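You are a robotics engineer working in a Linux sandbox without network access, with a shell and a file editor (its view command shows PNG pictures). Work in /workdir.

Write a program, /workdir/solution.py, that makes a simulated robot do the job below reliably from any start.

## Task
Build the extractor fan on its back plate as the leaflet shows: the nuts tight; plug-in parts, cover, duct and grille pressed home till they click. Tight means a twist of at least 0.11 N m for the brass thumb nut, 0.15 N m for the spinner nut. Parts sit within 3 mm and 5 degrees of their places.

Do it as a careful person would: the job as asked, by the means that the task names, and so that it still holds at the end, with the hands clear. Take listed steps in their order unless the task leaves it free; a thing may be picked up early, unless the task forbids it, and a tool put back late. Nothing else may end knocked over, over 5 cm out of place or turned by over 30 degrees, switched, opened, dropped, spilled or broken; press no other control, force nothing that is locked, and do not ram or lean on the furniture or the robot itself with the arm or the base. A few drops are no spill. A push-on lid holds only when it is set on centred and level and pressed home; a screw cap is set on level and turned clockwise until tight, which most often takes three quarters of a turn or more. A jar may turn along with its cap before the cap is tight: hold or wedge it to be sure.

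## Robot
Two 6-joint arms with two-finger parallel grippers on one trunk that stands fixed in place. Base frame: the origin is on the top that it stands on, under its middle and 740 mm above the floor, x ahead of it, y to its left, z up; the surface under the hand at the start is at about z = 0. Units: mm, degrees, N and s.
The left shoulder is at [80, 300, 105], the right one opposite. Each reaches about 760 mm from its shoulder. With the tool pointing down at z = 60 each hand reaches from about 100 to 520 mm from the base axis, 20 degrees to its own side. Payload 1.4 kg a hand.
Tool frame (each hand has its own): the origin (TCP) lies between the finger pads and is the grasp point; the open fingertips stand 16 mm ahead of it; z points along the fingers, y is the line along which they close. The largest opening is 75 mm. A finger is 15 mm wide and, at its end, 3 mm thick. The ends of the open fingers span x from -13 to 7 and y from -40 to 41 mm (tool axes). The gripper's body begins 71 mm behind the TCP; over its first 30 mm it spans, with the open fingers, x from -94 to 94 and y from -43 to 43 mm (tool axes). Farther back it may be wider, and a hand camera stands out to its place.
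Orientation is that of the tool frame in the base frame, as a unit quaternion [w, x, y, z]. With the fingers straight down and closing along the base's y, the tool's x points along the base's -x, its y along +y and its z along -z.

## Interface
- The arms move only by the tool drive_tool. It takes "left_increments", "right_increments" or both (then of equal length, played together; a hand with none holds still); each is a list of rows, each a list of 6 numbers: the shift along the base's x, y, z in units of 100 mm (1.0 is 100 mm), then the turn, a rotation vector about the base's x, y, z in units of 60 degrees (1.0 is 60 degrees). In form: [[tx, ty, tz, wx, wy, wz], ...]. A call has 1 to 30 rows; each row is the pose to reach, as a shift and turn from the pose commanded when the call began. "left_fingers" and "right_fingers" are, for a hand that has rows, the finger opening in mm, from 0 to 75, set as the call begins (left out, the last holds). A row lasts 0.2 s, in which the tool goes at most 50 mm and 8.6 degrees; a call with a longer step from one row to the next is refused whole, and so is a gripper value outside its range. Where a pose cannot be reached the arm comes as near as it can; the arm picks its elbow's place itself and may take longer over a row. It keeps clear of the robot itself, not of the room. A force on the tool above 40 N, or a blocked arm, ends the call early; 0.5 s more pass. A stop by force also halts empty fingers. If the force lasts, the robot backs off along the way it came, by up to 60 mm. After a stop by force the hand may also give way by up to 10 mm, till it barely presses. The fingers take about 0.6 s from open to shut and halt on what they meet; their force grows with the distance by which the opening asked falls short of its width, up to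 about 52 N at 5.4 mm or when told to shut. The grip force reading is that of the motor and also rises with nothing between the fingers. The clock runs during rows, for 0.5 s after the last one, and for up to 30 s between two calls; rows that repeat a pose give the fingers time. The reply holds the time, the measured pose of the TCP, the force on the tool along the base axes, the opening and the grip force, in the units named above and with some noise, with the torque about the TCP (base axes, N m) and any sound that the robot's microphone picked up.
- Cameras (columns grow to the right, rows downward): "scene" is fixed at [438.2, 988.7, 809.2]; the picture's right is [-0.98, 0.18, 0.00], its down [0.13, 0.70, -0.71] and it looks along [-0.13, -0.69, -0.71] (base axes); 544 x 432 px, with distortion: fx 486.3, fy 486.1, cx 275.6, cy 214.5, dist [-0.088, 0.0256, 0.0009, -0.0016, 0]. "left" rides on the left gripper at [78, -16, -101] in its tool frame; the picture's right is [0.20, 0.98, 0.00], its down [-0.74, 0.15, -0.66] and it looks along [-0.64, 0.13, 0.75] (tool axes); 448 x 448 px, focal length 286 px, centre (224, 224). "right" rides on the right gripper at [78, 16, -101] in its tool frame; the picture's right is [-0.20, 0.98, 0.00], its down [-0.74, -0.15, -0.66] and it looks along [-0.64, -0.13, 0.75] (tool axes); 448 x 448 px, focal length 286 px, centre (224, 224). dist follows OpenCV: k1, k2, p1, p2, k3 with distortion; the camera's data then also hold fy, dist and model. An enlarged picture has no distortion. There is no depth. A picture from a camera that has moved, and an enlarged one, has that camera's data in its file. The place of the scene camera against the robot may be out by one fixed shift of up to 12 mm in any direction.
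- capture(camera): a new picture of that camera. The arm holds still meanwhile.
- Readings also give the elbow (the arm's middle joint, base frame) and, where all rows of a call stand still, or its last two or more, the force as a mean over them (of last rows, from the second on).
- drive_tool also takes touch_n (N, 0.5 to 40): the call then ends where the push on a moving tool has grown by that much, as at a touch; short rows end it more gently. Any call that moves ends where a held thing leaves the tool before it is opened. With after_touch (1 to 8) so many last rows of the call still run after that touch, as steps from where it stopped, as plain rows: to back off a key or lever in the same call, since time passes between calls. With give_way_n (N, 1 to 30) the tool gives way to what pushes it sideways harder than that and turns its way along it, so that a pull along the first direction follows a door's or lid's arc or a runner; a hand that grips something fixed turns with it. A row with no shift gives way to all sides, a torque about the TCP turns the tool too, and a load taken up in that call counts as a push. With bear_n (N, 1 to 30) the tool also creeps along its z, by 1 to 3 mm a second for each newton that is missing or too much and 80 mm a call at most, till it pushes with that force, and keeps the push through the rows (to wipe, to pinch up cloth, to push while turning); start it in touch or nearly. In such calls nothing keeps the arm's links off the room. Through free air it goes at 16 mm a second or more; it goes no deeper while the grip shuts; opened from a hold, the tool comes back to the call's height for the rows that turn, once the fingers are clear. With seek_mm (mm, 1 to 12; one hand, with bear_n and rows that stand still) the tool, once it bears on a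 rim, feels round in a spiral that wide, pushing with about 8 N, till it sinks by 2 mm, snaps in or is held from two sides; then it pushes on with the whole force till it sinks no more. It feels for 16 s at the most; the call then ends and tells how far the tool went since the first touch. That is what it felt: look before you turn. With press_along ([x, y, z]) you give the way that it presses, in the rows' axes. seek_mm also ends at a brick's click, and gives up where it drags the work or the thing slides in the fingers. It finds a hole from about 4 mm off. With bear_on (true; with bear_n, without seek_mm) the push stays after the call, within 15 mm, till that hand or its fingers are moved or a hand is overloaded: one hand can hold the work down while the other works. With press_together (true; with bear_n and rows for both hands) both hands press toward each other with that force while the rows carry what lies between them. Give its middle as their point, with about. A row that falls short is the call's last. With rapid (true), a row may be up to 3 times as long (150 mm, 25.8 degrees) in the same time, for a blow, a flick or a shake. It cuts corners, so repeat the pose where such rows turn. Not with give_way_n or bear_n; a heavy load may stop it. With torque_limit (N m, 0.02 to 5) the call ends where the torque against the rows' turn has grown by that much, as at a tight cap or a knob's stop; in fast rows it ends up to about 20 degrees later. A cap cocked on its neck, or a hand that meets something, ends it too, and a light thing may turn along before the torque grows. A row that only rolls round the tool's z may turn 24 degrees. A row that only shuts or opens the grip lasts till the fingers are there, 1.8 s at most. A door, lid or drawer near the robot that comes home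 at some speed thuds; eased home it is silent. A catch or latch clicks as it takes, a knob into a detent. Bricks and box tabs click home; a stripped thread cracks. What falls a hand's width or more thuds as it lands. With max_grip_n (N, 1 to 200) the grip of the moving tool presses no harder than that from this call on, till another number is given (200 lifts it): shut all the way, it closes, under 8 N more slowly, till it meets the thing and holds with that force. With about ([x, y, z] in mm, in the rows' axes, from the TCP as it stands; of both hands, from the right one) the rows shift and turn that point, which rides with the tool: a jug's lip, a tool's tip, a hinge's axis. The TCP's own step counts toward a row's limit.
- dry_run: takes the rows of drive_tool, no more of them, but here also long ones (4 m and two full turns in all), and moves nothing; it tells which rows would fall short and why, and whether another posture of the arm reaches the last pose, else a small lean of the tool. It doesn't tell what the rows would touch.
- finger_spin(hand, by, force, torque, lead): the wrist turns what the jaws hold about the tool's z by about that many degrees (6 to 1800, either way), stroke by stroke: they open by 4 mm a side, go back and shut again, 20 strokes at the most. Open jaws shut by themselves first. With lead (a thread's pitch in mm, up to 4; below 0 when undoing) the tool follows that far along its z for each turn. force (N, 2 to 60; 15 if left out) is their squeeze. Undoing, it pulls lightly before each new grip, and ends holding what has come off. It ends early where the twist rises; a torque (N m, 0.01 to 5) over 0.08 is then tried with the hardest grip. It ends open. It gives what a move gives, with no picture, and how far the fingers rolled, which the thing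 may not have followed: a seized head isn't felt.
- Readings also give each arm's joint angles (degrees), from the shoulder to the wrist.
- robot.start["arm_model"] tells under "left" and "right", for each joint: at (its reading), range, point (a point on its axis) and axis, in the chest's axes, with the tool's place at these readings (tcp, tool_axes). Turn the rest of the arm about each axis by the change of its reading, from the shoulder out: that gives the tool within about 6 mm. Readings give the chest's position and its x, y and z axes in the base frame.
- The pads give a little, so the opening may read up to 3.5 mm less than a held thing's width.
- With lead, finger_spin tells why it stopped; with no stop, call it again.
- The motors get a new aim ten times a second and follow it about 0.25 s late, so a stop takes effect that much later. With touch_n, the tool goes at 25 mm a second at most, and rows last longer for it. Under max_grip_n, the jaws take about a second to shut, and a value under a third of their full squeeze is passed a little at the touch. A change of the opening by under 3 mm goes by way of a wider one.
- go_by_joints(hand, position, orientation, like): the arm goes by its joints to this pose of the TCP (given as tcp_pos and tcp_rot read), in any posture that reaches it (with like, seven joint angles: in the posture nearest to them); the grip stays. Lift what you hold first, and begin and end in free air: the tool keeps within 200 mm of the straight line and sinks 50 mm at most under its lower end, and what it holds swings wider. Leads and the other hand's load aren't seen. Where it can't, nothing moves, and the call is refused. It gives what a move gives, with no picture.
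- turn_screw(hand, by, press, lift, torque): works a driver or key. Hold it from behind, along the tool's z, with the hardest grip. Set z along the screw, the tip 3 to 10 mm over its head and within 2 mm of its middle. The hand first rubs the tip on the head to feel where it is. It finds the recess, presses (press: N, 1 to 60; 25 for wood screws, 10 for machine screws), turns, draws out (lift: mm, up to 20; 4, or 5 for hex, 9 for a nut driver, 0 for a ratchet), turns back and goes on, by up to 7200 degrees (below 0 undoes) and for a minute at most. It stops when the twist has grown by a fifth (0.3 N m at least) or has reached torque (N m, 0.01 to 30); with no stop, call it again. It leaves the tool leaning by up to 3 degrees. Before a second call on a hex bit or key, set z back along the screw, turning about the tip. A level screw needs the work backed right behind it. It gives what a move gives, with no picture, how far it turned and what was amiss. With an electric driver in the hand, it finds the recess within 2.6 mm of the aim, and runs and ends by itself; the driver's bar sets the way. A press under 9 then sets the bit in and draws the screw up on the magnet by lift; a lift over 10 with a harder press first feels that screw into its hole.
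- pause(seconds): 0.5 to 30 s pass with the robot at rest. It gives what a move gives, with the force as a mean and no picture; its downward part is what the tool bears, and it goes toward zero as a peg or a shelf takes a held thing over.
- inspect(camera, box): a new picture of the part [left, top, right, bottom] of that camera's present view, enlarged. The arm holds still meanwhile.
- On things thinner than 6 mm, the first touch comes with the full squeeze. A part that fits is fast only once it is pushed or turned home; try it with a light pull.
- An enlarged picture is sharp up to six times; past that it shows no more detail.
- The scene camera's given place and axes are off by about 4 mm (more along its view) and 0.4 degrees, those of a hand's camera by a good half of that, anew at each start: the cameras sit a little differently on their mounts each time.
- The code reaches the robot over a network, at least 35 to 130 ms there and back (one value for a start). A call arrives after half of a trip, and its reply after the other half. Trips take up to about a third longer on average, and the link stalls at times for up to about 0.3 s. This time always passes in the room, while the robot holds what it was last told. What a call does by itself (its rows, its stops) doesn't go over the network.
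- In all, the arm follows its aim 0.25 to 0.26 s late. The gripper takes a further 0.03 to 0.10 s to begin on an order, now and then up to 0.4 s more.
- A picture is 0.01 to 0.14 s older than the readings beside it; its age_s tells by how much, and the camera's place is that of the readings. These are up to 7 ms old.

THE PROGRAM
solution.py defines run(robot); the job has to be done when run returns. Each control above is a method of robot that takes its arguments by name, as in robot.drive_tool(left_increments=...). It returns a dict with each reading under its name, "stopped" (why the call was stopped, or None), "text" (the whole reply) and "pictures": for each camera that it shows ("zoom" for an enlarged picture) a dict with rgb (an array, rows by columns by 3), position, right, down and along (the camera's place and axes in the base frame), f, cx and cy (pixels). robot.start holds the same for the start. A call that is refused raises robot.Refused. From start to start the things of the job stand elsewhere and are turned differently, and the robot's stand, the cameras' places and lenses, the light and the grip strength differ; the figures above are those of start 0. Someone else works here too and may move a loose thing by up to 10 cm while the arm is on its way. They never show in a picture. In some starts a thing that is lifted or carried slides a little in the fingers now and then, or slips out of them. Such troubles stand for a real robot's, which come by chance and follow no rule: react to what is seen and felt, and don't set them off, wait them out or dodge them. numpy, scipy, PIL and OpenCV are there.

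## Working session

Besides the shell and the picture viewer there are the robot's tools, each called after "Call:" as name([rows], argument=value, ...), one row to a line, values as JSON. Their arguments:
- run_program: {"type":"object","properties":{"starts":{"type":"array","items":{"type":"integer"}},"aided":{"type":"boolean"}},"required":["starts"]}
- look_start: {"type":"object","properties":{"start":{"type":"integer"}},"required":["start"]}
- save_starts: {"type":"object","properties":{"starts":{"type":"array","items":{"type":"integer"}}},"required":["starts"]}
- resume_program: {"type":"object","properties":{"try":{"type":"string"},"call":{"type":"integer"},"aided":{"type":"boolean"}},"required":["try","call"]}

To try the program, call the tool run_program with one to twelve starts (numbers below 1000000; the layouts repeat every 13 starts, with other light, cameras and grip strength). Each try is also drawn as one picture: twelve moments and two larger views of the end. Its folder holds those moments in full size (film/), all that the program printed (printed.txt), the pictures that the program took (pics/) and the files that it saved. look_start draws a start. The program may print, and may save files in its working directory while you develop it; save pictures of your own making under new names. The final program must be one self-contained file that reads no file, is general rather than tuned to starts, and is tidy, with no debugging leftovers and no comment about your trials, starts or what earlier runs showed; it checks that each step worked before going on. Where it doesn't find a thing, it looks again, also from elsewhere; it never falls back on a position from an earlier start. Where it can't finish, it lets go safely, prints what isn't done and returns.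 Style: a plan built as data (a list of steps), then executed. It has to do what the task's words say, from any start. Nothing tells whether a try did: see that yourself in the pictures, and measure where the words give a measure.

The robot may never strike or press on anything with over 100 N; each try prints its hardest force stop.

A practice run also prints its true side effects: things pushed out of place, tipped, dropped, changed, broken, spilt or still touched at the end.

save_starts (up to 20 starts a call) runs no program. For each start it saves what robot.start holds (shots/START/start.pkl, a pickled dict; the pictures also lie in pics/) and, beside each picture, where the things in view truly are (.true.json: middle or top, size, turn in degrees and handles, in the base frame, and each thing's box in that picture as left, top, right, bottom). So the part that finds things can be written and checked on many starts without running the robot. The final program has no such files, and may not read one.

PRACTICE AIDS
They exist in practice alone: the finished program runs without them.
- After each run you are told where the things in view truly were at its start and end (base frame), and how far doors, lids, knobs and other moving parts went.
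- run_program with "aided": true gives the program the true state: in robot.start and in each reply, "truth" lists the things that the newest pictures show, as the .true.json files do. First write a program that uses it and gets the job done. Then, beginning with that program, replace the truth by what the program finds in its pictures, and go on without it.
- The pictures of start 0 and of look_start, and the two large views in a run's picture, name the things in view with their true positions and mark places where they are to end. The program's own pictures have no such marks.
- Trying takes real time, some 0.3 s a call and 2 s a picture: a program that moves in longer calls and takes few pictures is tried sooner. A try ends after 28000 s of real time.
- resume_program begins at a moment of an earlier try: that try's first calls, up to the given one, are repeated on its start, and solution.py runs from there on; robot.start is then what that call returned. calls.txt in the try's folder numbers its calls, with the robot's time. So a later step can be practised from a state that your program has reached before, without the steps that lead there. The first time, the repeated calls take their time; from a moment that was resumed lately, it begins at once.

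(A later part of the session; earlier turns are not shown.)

```bash
cd /workdir; ls; wc -l src/*.py dev/*.py; cat src/a_geometry.py src/b_solids.py
```

```text
dev
mos.py
pics
runs
shots
solution.py
src
start0
   110 src/a_geometry.py
   187 src/b_solids.py
    97 src/c_models.py
   209 src/d_vision.py
   244 src/e_arm.py
    80 src/f_gauge.py
   100 src/g_room.py
    99 src/h_grips.py
    63 src/i_bench.py
    41 src/j_survey.py
   115 src/k_handling.py
   218 src/l_fitting.py
    32 dev/cam.py
    34 dev/dimfit.py
    53 dev/exp1.py
    68 dev/exp2.py
    40 dev/kin.py
    20 dev/lib.py
    20 dev/maps.py
    52 dev/mock.py
    30 dev/parts_par.py
    20 dev/plate_par.py
    18 dev/t1.py
    12 dev/t10.py
    23 dev/t11.py
    36 dev/t12.py
    16 dev/t13.py
     9 dev/t14.py
    24 dev/t15.py
    30 dev/t16.py
    18 dev/t17.py
     7 dev/t18.py
    24 dev/t19.py
    13 dev/t2.py
    23 dev/t20.py
     7 dev/t21.py
    33 dev/t3.py
    10 dev/t4.py
    38 dev/t5.py
    19 dev/t6.py
    35 dev/t7.py
    16 dev/t8.py
    18 dev/t9.py
    71 dev/xlib.py
  2432 total
"""Builds the extractor fan on its back plate, in the order of the leaflet.

Everything is found with the hand cameras, by fitting solid models to the edges in their pictures.
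The back plate serves as the gauge that shows where the hands truly are.
Lengths are in mm, joint angles in degrees; a pose is a 4 x 4 matrix.
"""
from dataclasses import dataclass
from functools import cached_property, lru_cache
from itertools import product

import cv2
import numpy as np
from scipy.spatial import ConvexHull
from scipy.spatial.transform import Rotation

# ---------------------------------------------------------------------------------------------- geometry

X, Y, Z = np.eye(3)
DOWN = np.diag([-1.0, 1.0, -1.0])


def norm(v):
    return np.linalg.norm(v, axis=-1)


def unit(v):
    return v / np.maximum(norm(v), 1e-12)[..., None]


def turn(degrees):
    """The rotation matrix of a rotation vector given in degrees."""
    return cv2.Rodrigues(np.radians(np.asarray(degrees, float)))[0]


def turn_of(R):
    """The rotation vector, in degrees, of a rotation matrix or a pose."""
    return np.degrees(Rotation.from_matrix(R[..., :3, :3]).as_rotvec())


def pose(p=(0, 0, 0), R=None):
    T = np.eye(4)
    T[:3, 3] = p
    if R is not None:
        T[:3, :3] = R
    return T


def standing(x, y, yaw=0.0, z=0.0):
    return pose((x, y, z), turn(Z * yaw))


def inverse(T):
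    return pose(-T[:3, 3] @ T[:3, :3], T[:3, :3].T)


def carry(T, points):
    return np.asarray(points, float) @ T[:3, :3].T + T[:3, 3]


def twist(step):
    """The pose of a shift and a rotation vector."""
    return pose(step[:3], turn(step[3:]))


def twist_of(T):
    return np.r_[T[:3, 3], turn_of(T)]


def shifted(T, by):
    return pose(T[:3, 3] + by, T[:3, :3])


def gap(A, B):
    """The shift and the turn, in base axes, that lead from pose A to pose B."""
    return np.r_[B[:3, 3] - A[:3, 3], turn_of(B[:3, :3] @ A[:3, :3].T)]


def between(A, B, share):
    step = gap(A, B) * share
    return pose(A[:3, 3] + step[:3], turn(step[3:]) @ A[:3, :3])


def yaw_of(T):
    return np.degrees(np.arctan2(T[1, 0] - T[0, 1], T[0, 0] + T[1, 1]))


def tilt_of(T):
    return np.degrees(np.arccos(np.clip(T[2, 2], -1, 1)))


def wrap(angle, period=360.0):
    return (angle + period / 2) % period - period / 2


def heading(degrees):
    a = np.radians(degrees)
    return np.stack([np.cos(a), np.sin(a), np.zeros_like(a)], -1)


def adjust(misses, state, rounds=4):
    """The state at which the misses, given in standard deviations, are least; large ones count for less."""
    for round_number in range(rounds):
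        miss = misses(state)
        J = np.stack([(misses(state + 1e-3 * d) - miss) / 1e-3 for d in np.eye(len(state))], 1)
        step, trust = np.zeros(len(state)), np.ones(len(miss))
        for _ in range(6 if round_number else 1):
            step = -np.linalg.solve(J.T @ (J * trust[:, None]) + 1e-6 * np.eye(len(state)), J.T @ (trust * miss))
            trust = 1 / (1 + ((miss + J @ step) / 4) ** 2)
        state = state + step
    return state


# ---------------------------------------------------------------------------------------------- solids

def tone(rgb):
    """Colours on a log scale, where light, exposure and colour cast drop out of differences."""
    return np.log(np.asarray(rgb, np.float32) + 8.0)


class Solid:
    """A piece of a model: `edges` holds points on its edges, their directions and the two faces' normals."""

    def __init__(self, colour, side, bevel, edges, corners, traced):
        self.tones = np.array([tone(colour), tone(np.multiply(colour, 0.72) if side is None else side)])
        self.bevel, self.edges, self.corners, self.traced = bevel, edges, corners, traced

    def outline(self, eye):
        return self.edges


class Hull(Solid):
    """The convex hull of some points."""

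    def __init__(self, points, colour, side=None, bevel=0.0, step=2.5, traced=True):
        points = np.asarray(points, float)
        hull = ConvexHull(points)
        _, first = np.unique(hull.equations.round(6) + 0.0, axis=0, return_index=True)
        self.planes = hull.equations[first]
        found = {}
        for i, triangle in enumerate(hull.simplices):
            for k, j in enumerate(hull.neighbors[i]):
                normals = hull.equations[[i, j], :3]
                if normals[0] @ normals[1] < 0.999:
                    found[tuple(sorted(np.delete(triangle, k)))] = normals
        rows = []
        for (i, j), normals in sorted(found.items()):
            a, b = points[i], points[j]
            n = int((norm(b - a) - 2 * bevel) / step + 0.37)
            rows += [[a + (b - a) * (k + 1) / (n + 1), unit(b - a), *normals] for k in range(n)]
        super().__init__(colour, side, bevel, np.array(rows).reshape(-1, 4, 3), points, traced)

    def hit(self, eye, rays):
        """How far along each ray the solid begins, and the upward part of its normal there."""
        slope = rays @ self.planes[:, :3].T
        t = -(self.planes[:, :3] @ eye + self.planes[:, 3]) / np.where(abs(slope) < 1e-9, 1e-9, slope)
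        entries = np.where(slope <= -1e-9, t, -np.inf)
        face = entries.argmax(1)
        near, far = entries.max(1), np.where(slope > -1e-9, t, np.inf).min(1)
        return np.where((near < far) & (near > 0), near, np.inf), self.planes[face, :3]

    def distance(self, points):
        return (points @ self.planes[:, :3].T + self.planes[:, 3]).max(-1)


class Round(Solid):
    """An upright cylinder or cone, with a bore if given."""

    def __init__(self, radius, z0, z1, colour, side=None, at=(0, 0), top_radius=None, bore=0.0, bevel=0.0,
                 step=1.5, traced=True):
        self.at, self.z0, self.z1, self.bore, self.step = np.array([*at, 0.0]), z0, z1, bore, step
        self.radius = radius
        self.flare = 0.0 if top_radius is None else (top_radius - radius) / (z1 - z0)
        out = heading(np.linspace(0, 360, int(np.clip(6.3 * radius / step, 16, 90)), endpoint=False))
        wall = unit(out - self.flare * Z)
        rims = [(self.radius_at(z0), z0, -Z, wall), (self.radius_at(z1), z1, Z, wall)]
        if bore:
            rims += [(bore, z0, -Z, -out), (bore, z1, Z, -out)]
        edges = np.concatenate([np.stack([self.at + r * out + z * Z, np.cross(Z, out), 0 * out + face, other], 1)
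                                for r, z, face, other in rims])
        super().__init__(colour, side, bevel, edges, edges[::2, 0], traced)

    def radius_at(self, z):
        return self.radius + self.flare * (z - self.z0)

    def outline(self, eye):
        """The rims, and the two lines along which the wall turns away from the eye."""
        to_eye = eye - self.at
        share = self.radius_at(eye[2]) / max(norm(to_eye[:2]), 1e-6)
        count = int((self.z1 - self.z0 - 2 * self.bevel) / self.step)
        if abs(share) >= 1 or count < 1:
            return self.edges
        z = np.linspace(self.z0, self.z1, count + 2)[1:-1, None]
        rows = [self.edges]
        for sign in (-1, 1):
            out = heading(np.degrees(np.arctan2(to_eye[1], to_eye[0]) + sign * np.arccos(share)))
            wall, along = unit(out - self.flare * Z), unit(Z + self.flare * out)
            lean = 0.02 * np.cross(wall, along)
            rows.append(np.stack(np.broadcast_arrays(self.at + self.radius_at(z) * out + z * Z, along,
                                                     wall + lean, wall - lean), 1))
        return np.concatenate(rows)

    def hit(self, eye, rays):
        o = eye - self.at
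        dz = np.where(abs(rays[:, 2]) < 1e-9, 1e-9, rays[:, 2])
        ends = np.sort(np.array([self.z0 - o[2], self.z1 - o[2]])[:, None] / dz, 0)

        def inside(radius, flare):
            a = rays[:, 0] ** 2 + rays[:, 1] ** 2 - (flare * dz) ** 2
            a = np.where(abs(a) < 1e-12, 1e-12, a)
            b = rays[:, :2] @ o[:2] - radius * flare * dz
            square = b * b - a * (o[:2] @ o[:2] - radius ** 2)
            root = np.sqrt(np.maximum(square, 0)) / abs(a)
            low, high = -b / a - root, -b / a + root
            widening = flare * dz > 0
            return (np.where(a > 0, np.where(square > 0, low, np.inf), np.where(widening, high, -np.inf)),
                    np.where(a > 0, high, np.where(widening, np.inf, low)))

        low, high = inside(self.radius_at(o[2]), self.flare)
        near, far = np.maximum(low, ends[0]), np.minimum(high, ends[1])
        normal = np.where((ends[0] >= low)[:, None], -np.sign(dz)[:, None] * Z, unit(X - self.flare * Z))
        if self.bore:
            low, high = inside(self.bore, 0.0)
            hollow = (low < near) & (near < high)
            near, normal = np.where(hollow, high, near), np.where(hollow[:, None], X, normal)
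        return np.where((near < far) & (near > 0), near, np.inf), normal

    def distance(self, points):
        r, z = norm(points[..., :2] - self.at[:2]), points[..., 2]
        outside = np.maximum((r - self.radius_at(z)) / np.hypot(1, self.flare), self.bore - r if self.bore else -r - 99)
        return np.maximum(outside, np.maximum(self.z0 - z, z - self.z1))


def block(xs, ys, zs, colour, place=np.eye(4), **options):
    return Hull(carry(place, [(x, y, z) for x in xs for y in ys for z in zs]), colour, **options)


class Model:
    """Some solids. The edges of the first few, as many as `fine` tells, are sampled closely."""

    def __init__(self, solids, fine=0):
        self.solids, self.fine = solids, fine
        self.corners = np.concatenate([s.corners for s in solids])
        self.low, self.high = self.corners.min(0), self.corners.max(0)
        self.middle = (self.low + self.high) / 2
        self.reach = norm(self.corners - self.middle).max()

    def distance(self, points):
        return np.min([s.distance(points) for s in self.solids], 0)

    @cached_property
    def cloud(self):
        """Points all over the surface."""
        spacing = np.clip(self.reach / 7, 3, 10)
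        grid = np.stack(np.meshgrid(*[np.linspace(a + 0.01, b - 0.01, int((b - a) / spacing) + 2)
                                      for a, b in zip(self.low, self.high)]), -1).reshape(-1, 3)
        depth = -self.distance(grid)
        points = np.concatenate([s.corners for s in self.solids] + [s.edges[:, 0] for s in self.solids]
                                + [grid[(depth > 0) & (depth < spacing / 2)]])
        sparse = points[np.unique(np.round(points / spacing * 1.5), axis=0, return_index=True)[1]]
        return np.concatenate([sparse] + [s.edges[::2, 0] for s in self.solids[:self.fine]])


@dataclass(eq=False)
class Body:
    """A model at a pose. An unsure one only hides things: the edges next to it are not used."""
    model: Model
    T: np.ndarray
    unsure: bool = False

    def moved(self, by):
        return Body(self.model, by @ self.T, self.unsure)

    @property
    def middle(self):
        return carry(self.T, self.model.middle)


def cast(bodies, eye, rays):
    """For each ray the distance, the tone and the number of the first solid that it meets (-1: the table)."""
    depth = np.where(rays[:, 2] < -1e-6, -eye[2] / np.minimum(rays[:, 2], -1e-6), 1e5) + 0.5
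    tones = np.tile(tone(TABLE), (len(rays), 1))
    which = np.full(len(rays), -1)
    first = 0
    for body in bodies:
        to_middle = body.middle - eye
        near = np.flatnonzero(to_middle @ to_middle - (rays @ to_middle) ** 2 < (body.model.reach + 1) ** 2)
        if len(near):
            R = body.T[:3, :3]
            own_eye, own_rays = (eye - body.T[:3, 3]) @ R, rays[near] @ R
            for k, solid in enumerate(body.model.solids):
                t, normal = solid.hit(own_eye, own_rays)
                met = t < depth[near]
                at = near[met]
                depth[at], which[at] = t[met], first + k
                tones[at] = np.nan if body.unsure else solid.tones[(abs(normal[met, 2]) < 0.5).astype(int)]
        first += len(body.model.solids)
    return depth, tones, which
```

```bash
cd /workdir; cat src/c_models.py src/d_vision.py
```

```text
# ---------------------------------------------------------------------------------------------- models

TABLE, WHITE, WOOD, VENT = (58, 82, 68), (170, 168, 158), (135, 95, 55), (98, 98, 96)
RED, YELLOW, BLACK, BLUE = (135, 38, 35), (160, 118, 28), (30, 30, 30), (40, 70, 115)
BRASS, OLIVE, COPPER = (150, 115, 45), (66, 64, 24), (75, 42, 18)
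STEEL, IRON, GREY = (92, 92, 90), (58, 58, 56), (115, 115, 112)

# The plate's frame lies on the table under the middle of the duct ring, with x toward the sockets.
DECK = 18.0
STUD_ANGLES = (90.0, 210.0, 330.0)
STUDS = 44 * heading(np.array(STUD_ANGLES))
STUD_TOP, RING_TOP, SOCKET_TOP, SOCKET_X = DECK + 25, DECK + 6, DECK + 6.3, 96.0


def plate_model():
    solids = [block((-92, 142), (-88, 88), (0, 12), WOOD, bevel=2, step=5),
              block((-73, 123), (-73, 73), (12, DECK), WHITE, bevel=2, step=5),
              Round(58.9, DECK, RING_TOP - 0.3, WHITE, bore=55.1, bevel=0.4),
              Round(12.3, DECK, SOCKET_TOP - 0.3, YELLOW, at=(SOCKET_X, 40), bore=9.45, bevel=0.3, step=2)]
    for k, half in zip(range(-2, 3), (16.0, 44.35, 53.0, 44.35, 16.0)):
        solids.append(block((-half, half), 21.04 * k + np.array([-9.3, 9.3]), (DECK - 1, DECK + 0.1), VENT,
                            side=VENT, step=3))
    solids += [Round(3, DECK, STUD_TOP, STEEL, at=stud[:2], bevel=1.5) for stud in STUDS]
    for sign in (-1, 1):
        for y, a, b, colour in ((0, 14.5, 8.5, RED), (-40, 10.5, 9.5, BLACK)):
            for xs, ys in (((sign * a, sign * (a + 2.75)), (-b - 2.75, b + 2.75)),
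                           ((-a, a), (sign * b, sign * (b + 2.75)))):
                solids.append(block(xs, ys, (DECK, SOCKET_TOP), colour, standing(SOCKET_X, y), bevel=0.5, step=2))
        solids.append(block((SOCKET_X - 18.5, SOCKET_X + 18.5), (sign * 56.5, sign * 59.5), (DECK, DECK + 4.6), WHITE,
                            bevel=0.5))
        solids += [block((x - 10, x + 10), (sign * 69, sign * 85.2), (12, DECK + 1.8), STEEL, bevel=0.8) for x in (-58, 55)]
    return Model(solids)


def motor_model():
    solids = [Round(21, 0, 15.3, STEEL, (60, 66, 60), bevel=0.5), Round(21.2, 15.3, 24.5, COPPER, COPPER),
              Round(21, 24.5, 30.8, IRON, (80, 80, 76), bevel=1.8), Round(8.8, 30.8, 35, IRON, IRON, bevel=0.5),
              Round(3.9, 35, 78, IRON, (80, 84, 78), bevel=1.2)]
    for angle, stud in zip(STUD_ANGLES, STUDS):
        solids += [Round(8.9, 8, 11, STEEL, at=stud[:2], bore=3.9, bevel=0.3, step=1),
                   block((15, 39), (-7.1, 7.1), (8, 11), STEEL, standing(0, 0, angle), bevel=0.5)]
    return Model(solids)


def impeller_model():
    blades = [block((15, 53), (-12.8, 12.8), (-0.9, 0.9), BLUE, standing(0, 0, angle, 9.4) @ pose(R=turn(32 * X)),
                    side=BLUE, bevel=0.5) for angle in range(0, 360, 60)]
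    return Model([Round(19.3, 0, 30, BLUE, bore=4.1, bevel=1)] + blades)


def grille_model():
    rings = [Round(25 + 8.54 * k, 7.8, 10.3, WHITE, bore=22.1 + 8.54 * k, step=4) for k in range(4)]
    return Model([Round(58.5, 0, 7.8, WHITE, bore=54.65, bevel=0.3), Round(62.5, 7.8, 10.3, WHITE, bore=54.65, bevel=0.3),
                  Round(17.3, 7.8, 24, WHITE, bevel=1)] + rings)


MODELS = {
    "grommet": Model([Round(8, 0, 10, BLACK, (20, 20, 20), bore=3.4, bevel=0.6, step=1)]),
    "motor": motor_model(),
    "thumb nut": Model([Round(6.2, 0, 7, BRASS, OLIVE, bevel=0.4, step=1),
                        Round(8.45, 7, 22, BRASS, OLIVE, bore=3.2, bevel=0.5, step=1)]),
    "damp sensor": Model([block((-10, 10), (-9, 9), (0, 26), BLACK, bevel=1.3, step=1.3)]),
    "timer": Model([block((-14, 14), (-8, 8), (0, 30), RED, bevel=1, step=1.3)]),
    "capacitor": Model([Round(9, 0, 32, YELLOW, bevel=1.4, step=1), Round(7.45, 31, 32.1, VENT, VENT, step=1)]),
    "cover": Model([block((-22, 22), (-63, 63), (0, 42), WHITE, bevel=2.3)]),
    "impeller": impeller_model(),
    "spinner nut": Model([Round(13, 0, 13, GREY, (70, 72, 70), bevel=0.5, step=1),
                          Round(13, 13, 20, GREY, GREY, top_radius=8, bevel=0.5, step=1)]),
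    "duct": Model([Round(62.5, 0, 92, WHITE, bore=59.35, bevel=0.5)]),
    "grille": grille_model(),
}
PLATE = plate_model()
LEAFLET = Model([Hull([(x, y + back, z) for x in (-210, 210) for y, z in ((-96.5, 0), (55, 265)) for back in (0, 4)],
                      WHITE, WHITE, step=6), block((-210, 210), (-94, 96.5), (0, 3), WHITE, step=6)])
MAST = Model([Round(48, 0, 40, GREY), Round(36, 40, 110, BLACK),
              Hull([(x + dx, dy, z) for x, z in ((0, 100), (-110, 480)) for dx in (-26, 26) for dy in (-26, 26)], BLACK)])
ARM_FOOT = Model([block((-42, 42), (-102, 102), (0, 6), BLACK), Round(52, 6, 140, BLACK)])

# Sections through a finger, in the tool's frame: z, the x of its back, and its thickness.
FINGER = ((16, -5.5, 2.0), (0, -19.5, 4.8), (-12, -28, 7), (-48, -54, 22))
TIP = FINGER[0][0]


def finger_solids(opening):
    return [Hull([(x, sign * (opening / 2 + y), z) for z, back, thick in pair
                  for x in (back, 7) for y in (0, thick)], BLACK, BLACK, bevel=0.5, step=1.5)
            for pair in zip(FINGER, FINGER[1:]) for sign in (-1, 1)]


@lru_cache(None)
def hand_model(opening):
    wide = opening / 2 + 25
    return Model(finger_solids(opening)
                 + [block((-60, 7), (sign * opening / 2, sign * wide), (-62, -48), BLACK, traced=False) for sign in (-1, 1)]
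                 + [block((-94, -5), (-max(wide, 43), max(wide, 43)), (-101, -52), BLACK, traced=False)], fine=4)


# ---------------------------------------------------------------------------------------------- vision

# Hues as the logs of red and of blue over green, less those of the table.
HUES = {"table": (0.0, 0.0), "grey": (0.31, 0.13), "red": (1.2, 0.12), "yellow": (0.5, -0.85), "wood": (0.64, -0.3),
        "blue": (-0.15, 0.58)}


class View:
    """A picture without distortion, and the pose of its camera as the robot reads it."""

    def __init__(self, picture):
        self.rgb = np.ascontiguousarray(picture["rgb"])
        self.size = np.array(self.rgb.shape[1::-1])
        self.f, self.centre = picture["f"], np.array([picture["cx"], picture["cy"]]) - 0.5
        axes = np.array([picture["right"], picture["down"], picture["along"]], float).T
        self.read = pose(picture["position"], Rotation.from_matrix(axes).as_matrix())
        self.smooth = cv2.GaussianBlur(self.rgb.astype(np.float32), (0, 0), 0.7)

    def project(self, points):
        """Pixels of points in the camera's frame."""
        return points[..., :2] / np.maximum(points[..., 2:], 1.0) * self.f + self.centre

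    def rays(self, pixels):
        flat = (np.asarray(pixels, float) - self.centre) / self.f
        return unit(np.concatenate([flat, np.ones_like(flat[..., :1])], -1))

    def holds(self, pixels, margin=0):
        return ((pixels >= margin) & (pixels <= self.size - 1 - margin)).all(-1)

    def sample(self, pixels, image=None):
        at = pixels.astype(np.float32).reshape(len(pixels), -1, 2)
        image = self.smooth if image is None else image
        values = cv2.remap(image, at[..., 0], at[..., 1], cv2.INTER_LINEAR, borderMode=cv2.BORDER_REPLICATE)
        return values.reshape(pixels.shape[:-1] + image.shape[2:])

    @cached_property
    def hues(self):
        """A mask for each hue; the green table shows the colour cast of the picture."""
        tones = tone(self.smooth)
        chroma = tones[..., ::2] - tones[..., 1:2]
        green = (chroma[..., 0] < -0.18) & (chroma[..., 1] < 0.05) & (chroma[..., 1] > -0.5) & (tones[..., 1] > 3.7)
        table = np.median(chroma[green], 0) if green.mean() > 0.02 else tone(TABLE)[::2] - tone(TABLE)[1]
        nearest = np.argmin([norm(chroma - table - hue) for hue in HUES.values()], 0)
        return {name: nearest == k for k, name in enumerate(HUES)}

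    def spot(self, camera, pixels, z):
        """Where the rays through some pixels meet the level z."""
        rays = self.rays(pixels) @ camera[:3, :3].T
        return camera[:3, 3] + rays * ((z - camera[2, 3]) / np.minimum(rays[..., 2], -0.01))[..., None]


def patches(mask, least):
    """The pixels of each connected patch of a mask that has at least so many."""
    count, labels, stats, _ = cv2.connectedComponentsWithStats(mask.astype(np.uint8))
    return [np.argwhere(labels == k)[:, ::-1] for k in range(1, count) if stats[k, cv2.CC_STAT_AREA] >= least]


def vivid(difference):
    """Weighs a difference of tones so that hue counts for more than brightness, which shadows change."""
    return difference - 0.6 * difference.mean(-1, keepdims=True)


@dataclass
class Edges:
    """Edge points that a view should show: their places, directions across them, and contrasts."""
    view: View
    points: np.ndarray
    across: np.ndarray
    contrast: np.ndarray
    weight: np.ndarray
    source: np.ndarray

    def pixels(self, camera):
        to_camera = inverse(camera)
        at = self.view.project(carry(to_camera, self.points))
        return at, unit(self.view.project(carry(to_camera, self.points + 0.1 * self.across)) - at)


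def edge_points(body, eye):
    """Points on the outline and the creases of a body seen from eye, and the ways across them."""
    own_eye = carry(inverse(body.T), eye)
    parts = [(k, s.outline(own_eye)) for k, s in enumerate(body.model.solids) if s.traced]
    owner = np.concatenate([np.full(len(e), k) for k, e in parts])
    point, along, one, other = np.concatenate([e for _, e in parts]).transpose(1, 0, 2)
    bevel = np.array([s.bevel for s in body.model.solids])[owner, None]
    sight = unit(point - own_eye)
    faces = ((one * sight).sum(1) < 0).astype(int) + ((other * sight).sum(1) < 0)
    across = unit(np.cross(along, sight))
    across *= np.where((across * (one + other)).sum(1) < 0, -1, 1)[:, None]
    core = point - bevel * (one + other) / (1 + (one * other).sum(1))[:, None]
    point = core + bevel * np.where((faces == 2)[:, None], unit(one + other), across)
    faces[abs((along * sight).sum(1)) > 0.97] = 0
    return carry(body.T, point), across @ body.T[:3, :3].T, faces, owner, bevel[:, 0]


def expected_edges(view, camera, targets, others):
    """The edges of the target bodies that are in plain sight from the camera's pose."""
    eye, rows, first = camera[:3, 3], [], 0
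    for body in targets:
        point, across, faces, owner, bevel = edge_points(body, eye)
        rows.append((point, across, faces, owner + first, bevel))
        first += len(body.model.solids)
    point, across, faces, owner, bevel = map(np.concatenate, zip(*rows))
    local = carry(inverse(camera), point)
    source = np.flatnonzero((faces > 0) & (local[:, 2] > 20) & view.holds(view.project(local), 4))
    point, across, faces, owner, bevel = (a[source] for a in (point, across, faces, owner, bevel))
    distance = norm(point - eye)
    aside = np.maximum(1.5 * distance / view.f, 0.3) + 0.45 * bevel
    rays = unit(np.concatenate([point + s * aside[:, None] * across for s in (-1, 1)]) - eye)
    depth, tones, which = (a.reshape(2, len(point), *a.shape[1:]) for a in cast(targets + others, eye, rays))
    contrast = np.nan_to_num(vivid(tones[1] - tones[0]))
    slack = 4 * aside + 1
    plain = ((which[0] == owner) & (depth > distance - slack).all(0) & (norm(contrast) > 0.12)
             & ((faces == 1) | (which[1] == owner)))
    weight = np.minimum(norm(contrast) / 0.4, 1) * np.where(faces == 2, 1 / (1.5 + 2 * bevel), 1)
    return Edges(view, point[plain], across[plain], unit(contrast[plain]), weight[plain], source[plain])


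def edge_strength(change, contrast):
    """How much a change of tone looks like the contrast that is expected."""
    along = (change * contrast).sum(-1)
    return np.maximum(along, 0) * (along / np.maximum(norm(change), 1e-6)) ** 2


def trace(edges, camera, span):
    """Looks across each edge point, span pixels each way. Gives the pixels found and their clearness."""
    at, normal = edges.pixels(camera)
    steps = np.arange(-int(span) - 3, int(span) + 4)
    line = at[:, None] + steps[:, None] * normal[:, None]
    sideways = normal[:, None, ::-1] * (1.2, -1.2)
    colours = sum(edges.view.sample(line + k * sideways) for k in (-1, 0, 1)) / 3
    tones = tone(colours)
    strength = edge_strength(vivid(tones[:, 2:] - tones[:, :-2]), edges.contrast[:, None])
    peak = (strength[:, 1:-1] >= strength[:, :-2]) & (strength[:, 1:-1] >= strength[:, 2:])
    merit = peak * np.sqrt(strength[:, 1:-1]) * np.exp(-0.7 * (steps[2:-2] / span) ** 2)
    best, row = merit[:, 1:-1].argmax(1) + 2, np.arange(len(at))
    slope = colours[:, 2:] - colours[:, :-2]
    rise = np.maximum((slope * unit(slope[row, best])[:, None]).sum(-1), 0) ** 2
    around = np.arange(-2, 3)
    rise = rise[row[:, None], best[:, None] + around]
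    offset = steps[1:-1][best] + rise @ around / np.maximum(rise.sum(1), 1e-12)
    clear = np.clip((strength[row, best] - 0.02) / 0.06, 0, 1) * (merit[row, best - 1] > 0)
    return at + offset[:, None] * normal, normal, clear


def best_shift(edges, camera, span):
    """The shift of the picture, up to span pixels, at which the edges match best, and how well."""
    at, normal = edges.pixels(camera)
    pick = np.linspace(0, len(at) - 1, min(len(at), 160)).astype(int)
    step = max(1.0, span / 16)
    grid = np.arange(-span, span + 0.1, step)
    shifts = np.stack(np.meshgrid(grid, grid), -1).reshape(-1, 2)
    tones = tone(cv2.GaussianBlur(edges.view.smooth, (0, 0), 0.5 * step))
    spots, reach = at[pick, None] + shifts, (step + 0.5) * normal[pick, None]
    change = vivid(edges.view.sample(spots + reach, tones) - edges.view.sample(spots - reach, tones))
    strength = np.minimum(edge_strength(change, edges.contrast[pick, None]), 0.2) / 0.2
    merit = edges.weight[pick] @ strength / edges.weight[pick].sum() * (1 - 0.1 * (norm(shifts) / span) ** 2)
    return shifts[merit.argmax()], merit.max()


@dataclass
class Fit:
    move: np.ndarray
    match: float
    count: int
    spread: np.ndarray


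def fit(views, camera, targets, others, frame, prior, spans):
    """Finds the move of the target bodies that lays their edges on those in the views.

    The move is sought as a twist of `frame` whose parts have the standard deviations `prior`; spans are the
    widths of the search (mm), round by round.
    """
    state, prior = np.zeros(6), np.asarray(prior, float)
    result = Fit(np.eye(4), 0.0, 0, prior)
    for span in spans:
        move = frame @ twist(state) @ inverse(frame)
        found = []
        for view in views:
            edges = expected_edges(view, camera, [b.moved(move) for b in targets], others)
            if len(edges.points):
                scale = view.f / np.median(norm(edges.points - camera[:3, 3]))
                reach = np.clip(span * scale, 2.5, 40)
                own = carry(inverse(move @ frame), edges.points)
                found.append((view, own, *trace(edges, camera, reach), edges.weight, reach, max(0.5, 0.12 * scale)))
        count = sum(len(f[1]) for f in found)
        if count < 12:
            return result
        weight, clear = (np.concatenate([f[k] for f in found]) for k in (5, 4))
        reach, noise = (np.concatenate([np.full(len(f[1]), f[k]) for f in found]) for k in (6, 7))

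        def misses(s):
            T = inverse(camera) @ frame @ twist(s)
            return np.concatenate([((view.project(carry(T, own)) - seen) * normal).sum(1)
                                   for view, own, seen, normal, *_ in found])

        for shrink in (1.0, 0.6, 0.35, 0.25):
            miss = misses(state)
            J = np.stack([(misses(state + 0.01 * d) - miss) / 0.01 for d in np.eye(6)], 1)
            width = np.maximum(reach * shrink, 1.5 * noise)
            trust = weight * clear / (1 + (miss / width) ** 2) ** 2 / (4 * noise ** 2)
            H = J.T @ (J * trust[:, None]) + np.diag(prior ** -2)
            state = state - np.linalg.solve(H, J.T @ (trust * miss) + state / prior ** 2)
        match = weight @ (clear * (abs(misses(state)) < 2.5 * noise)) / weight.sum()
        result = Fit(frame @ twist(state) @ inverse(frame), match, count, np.sqrt(np.diag(np.linalg.inv(H))))
    return result
```

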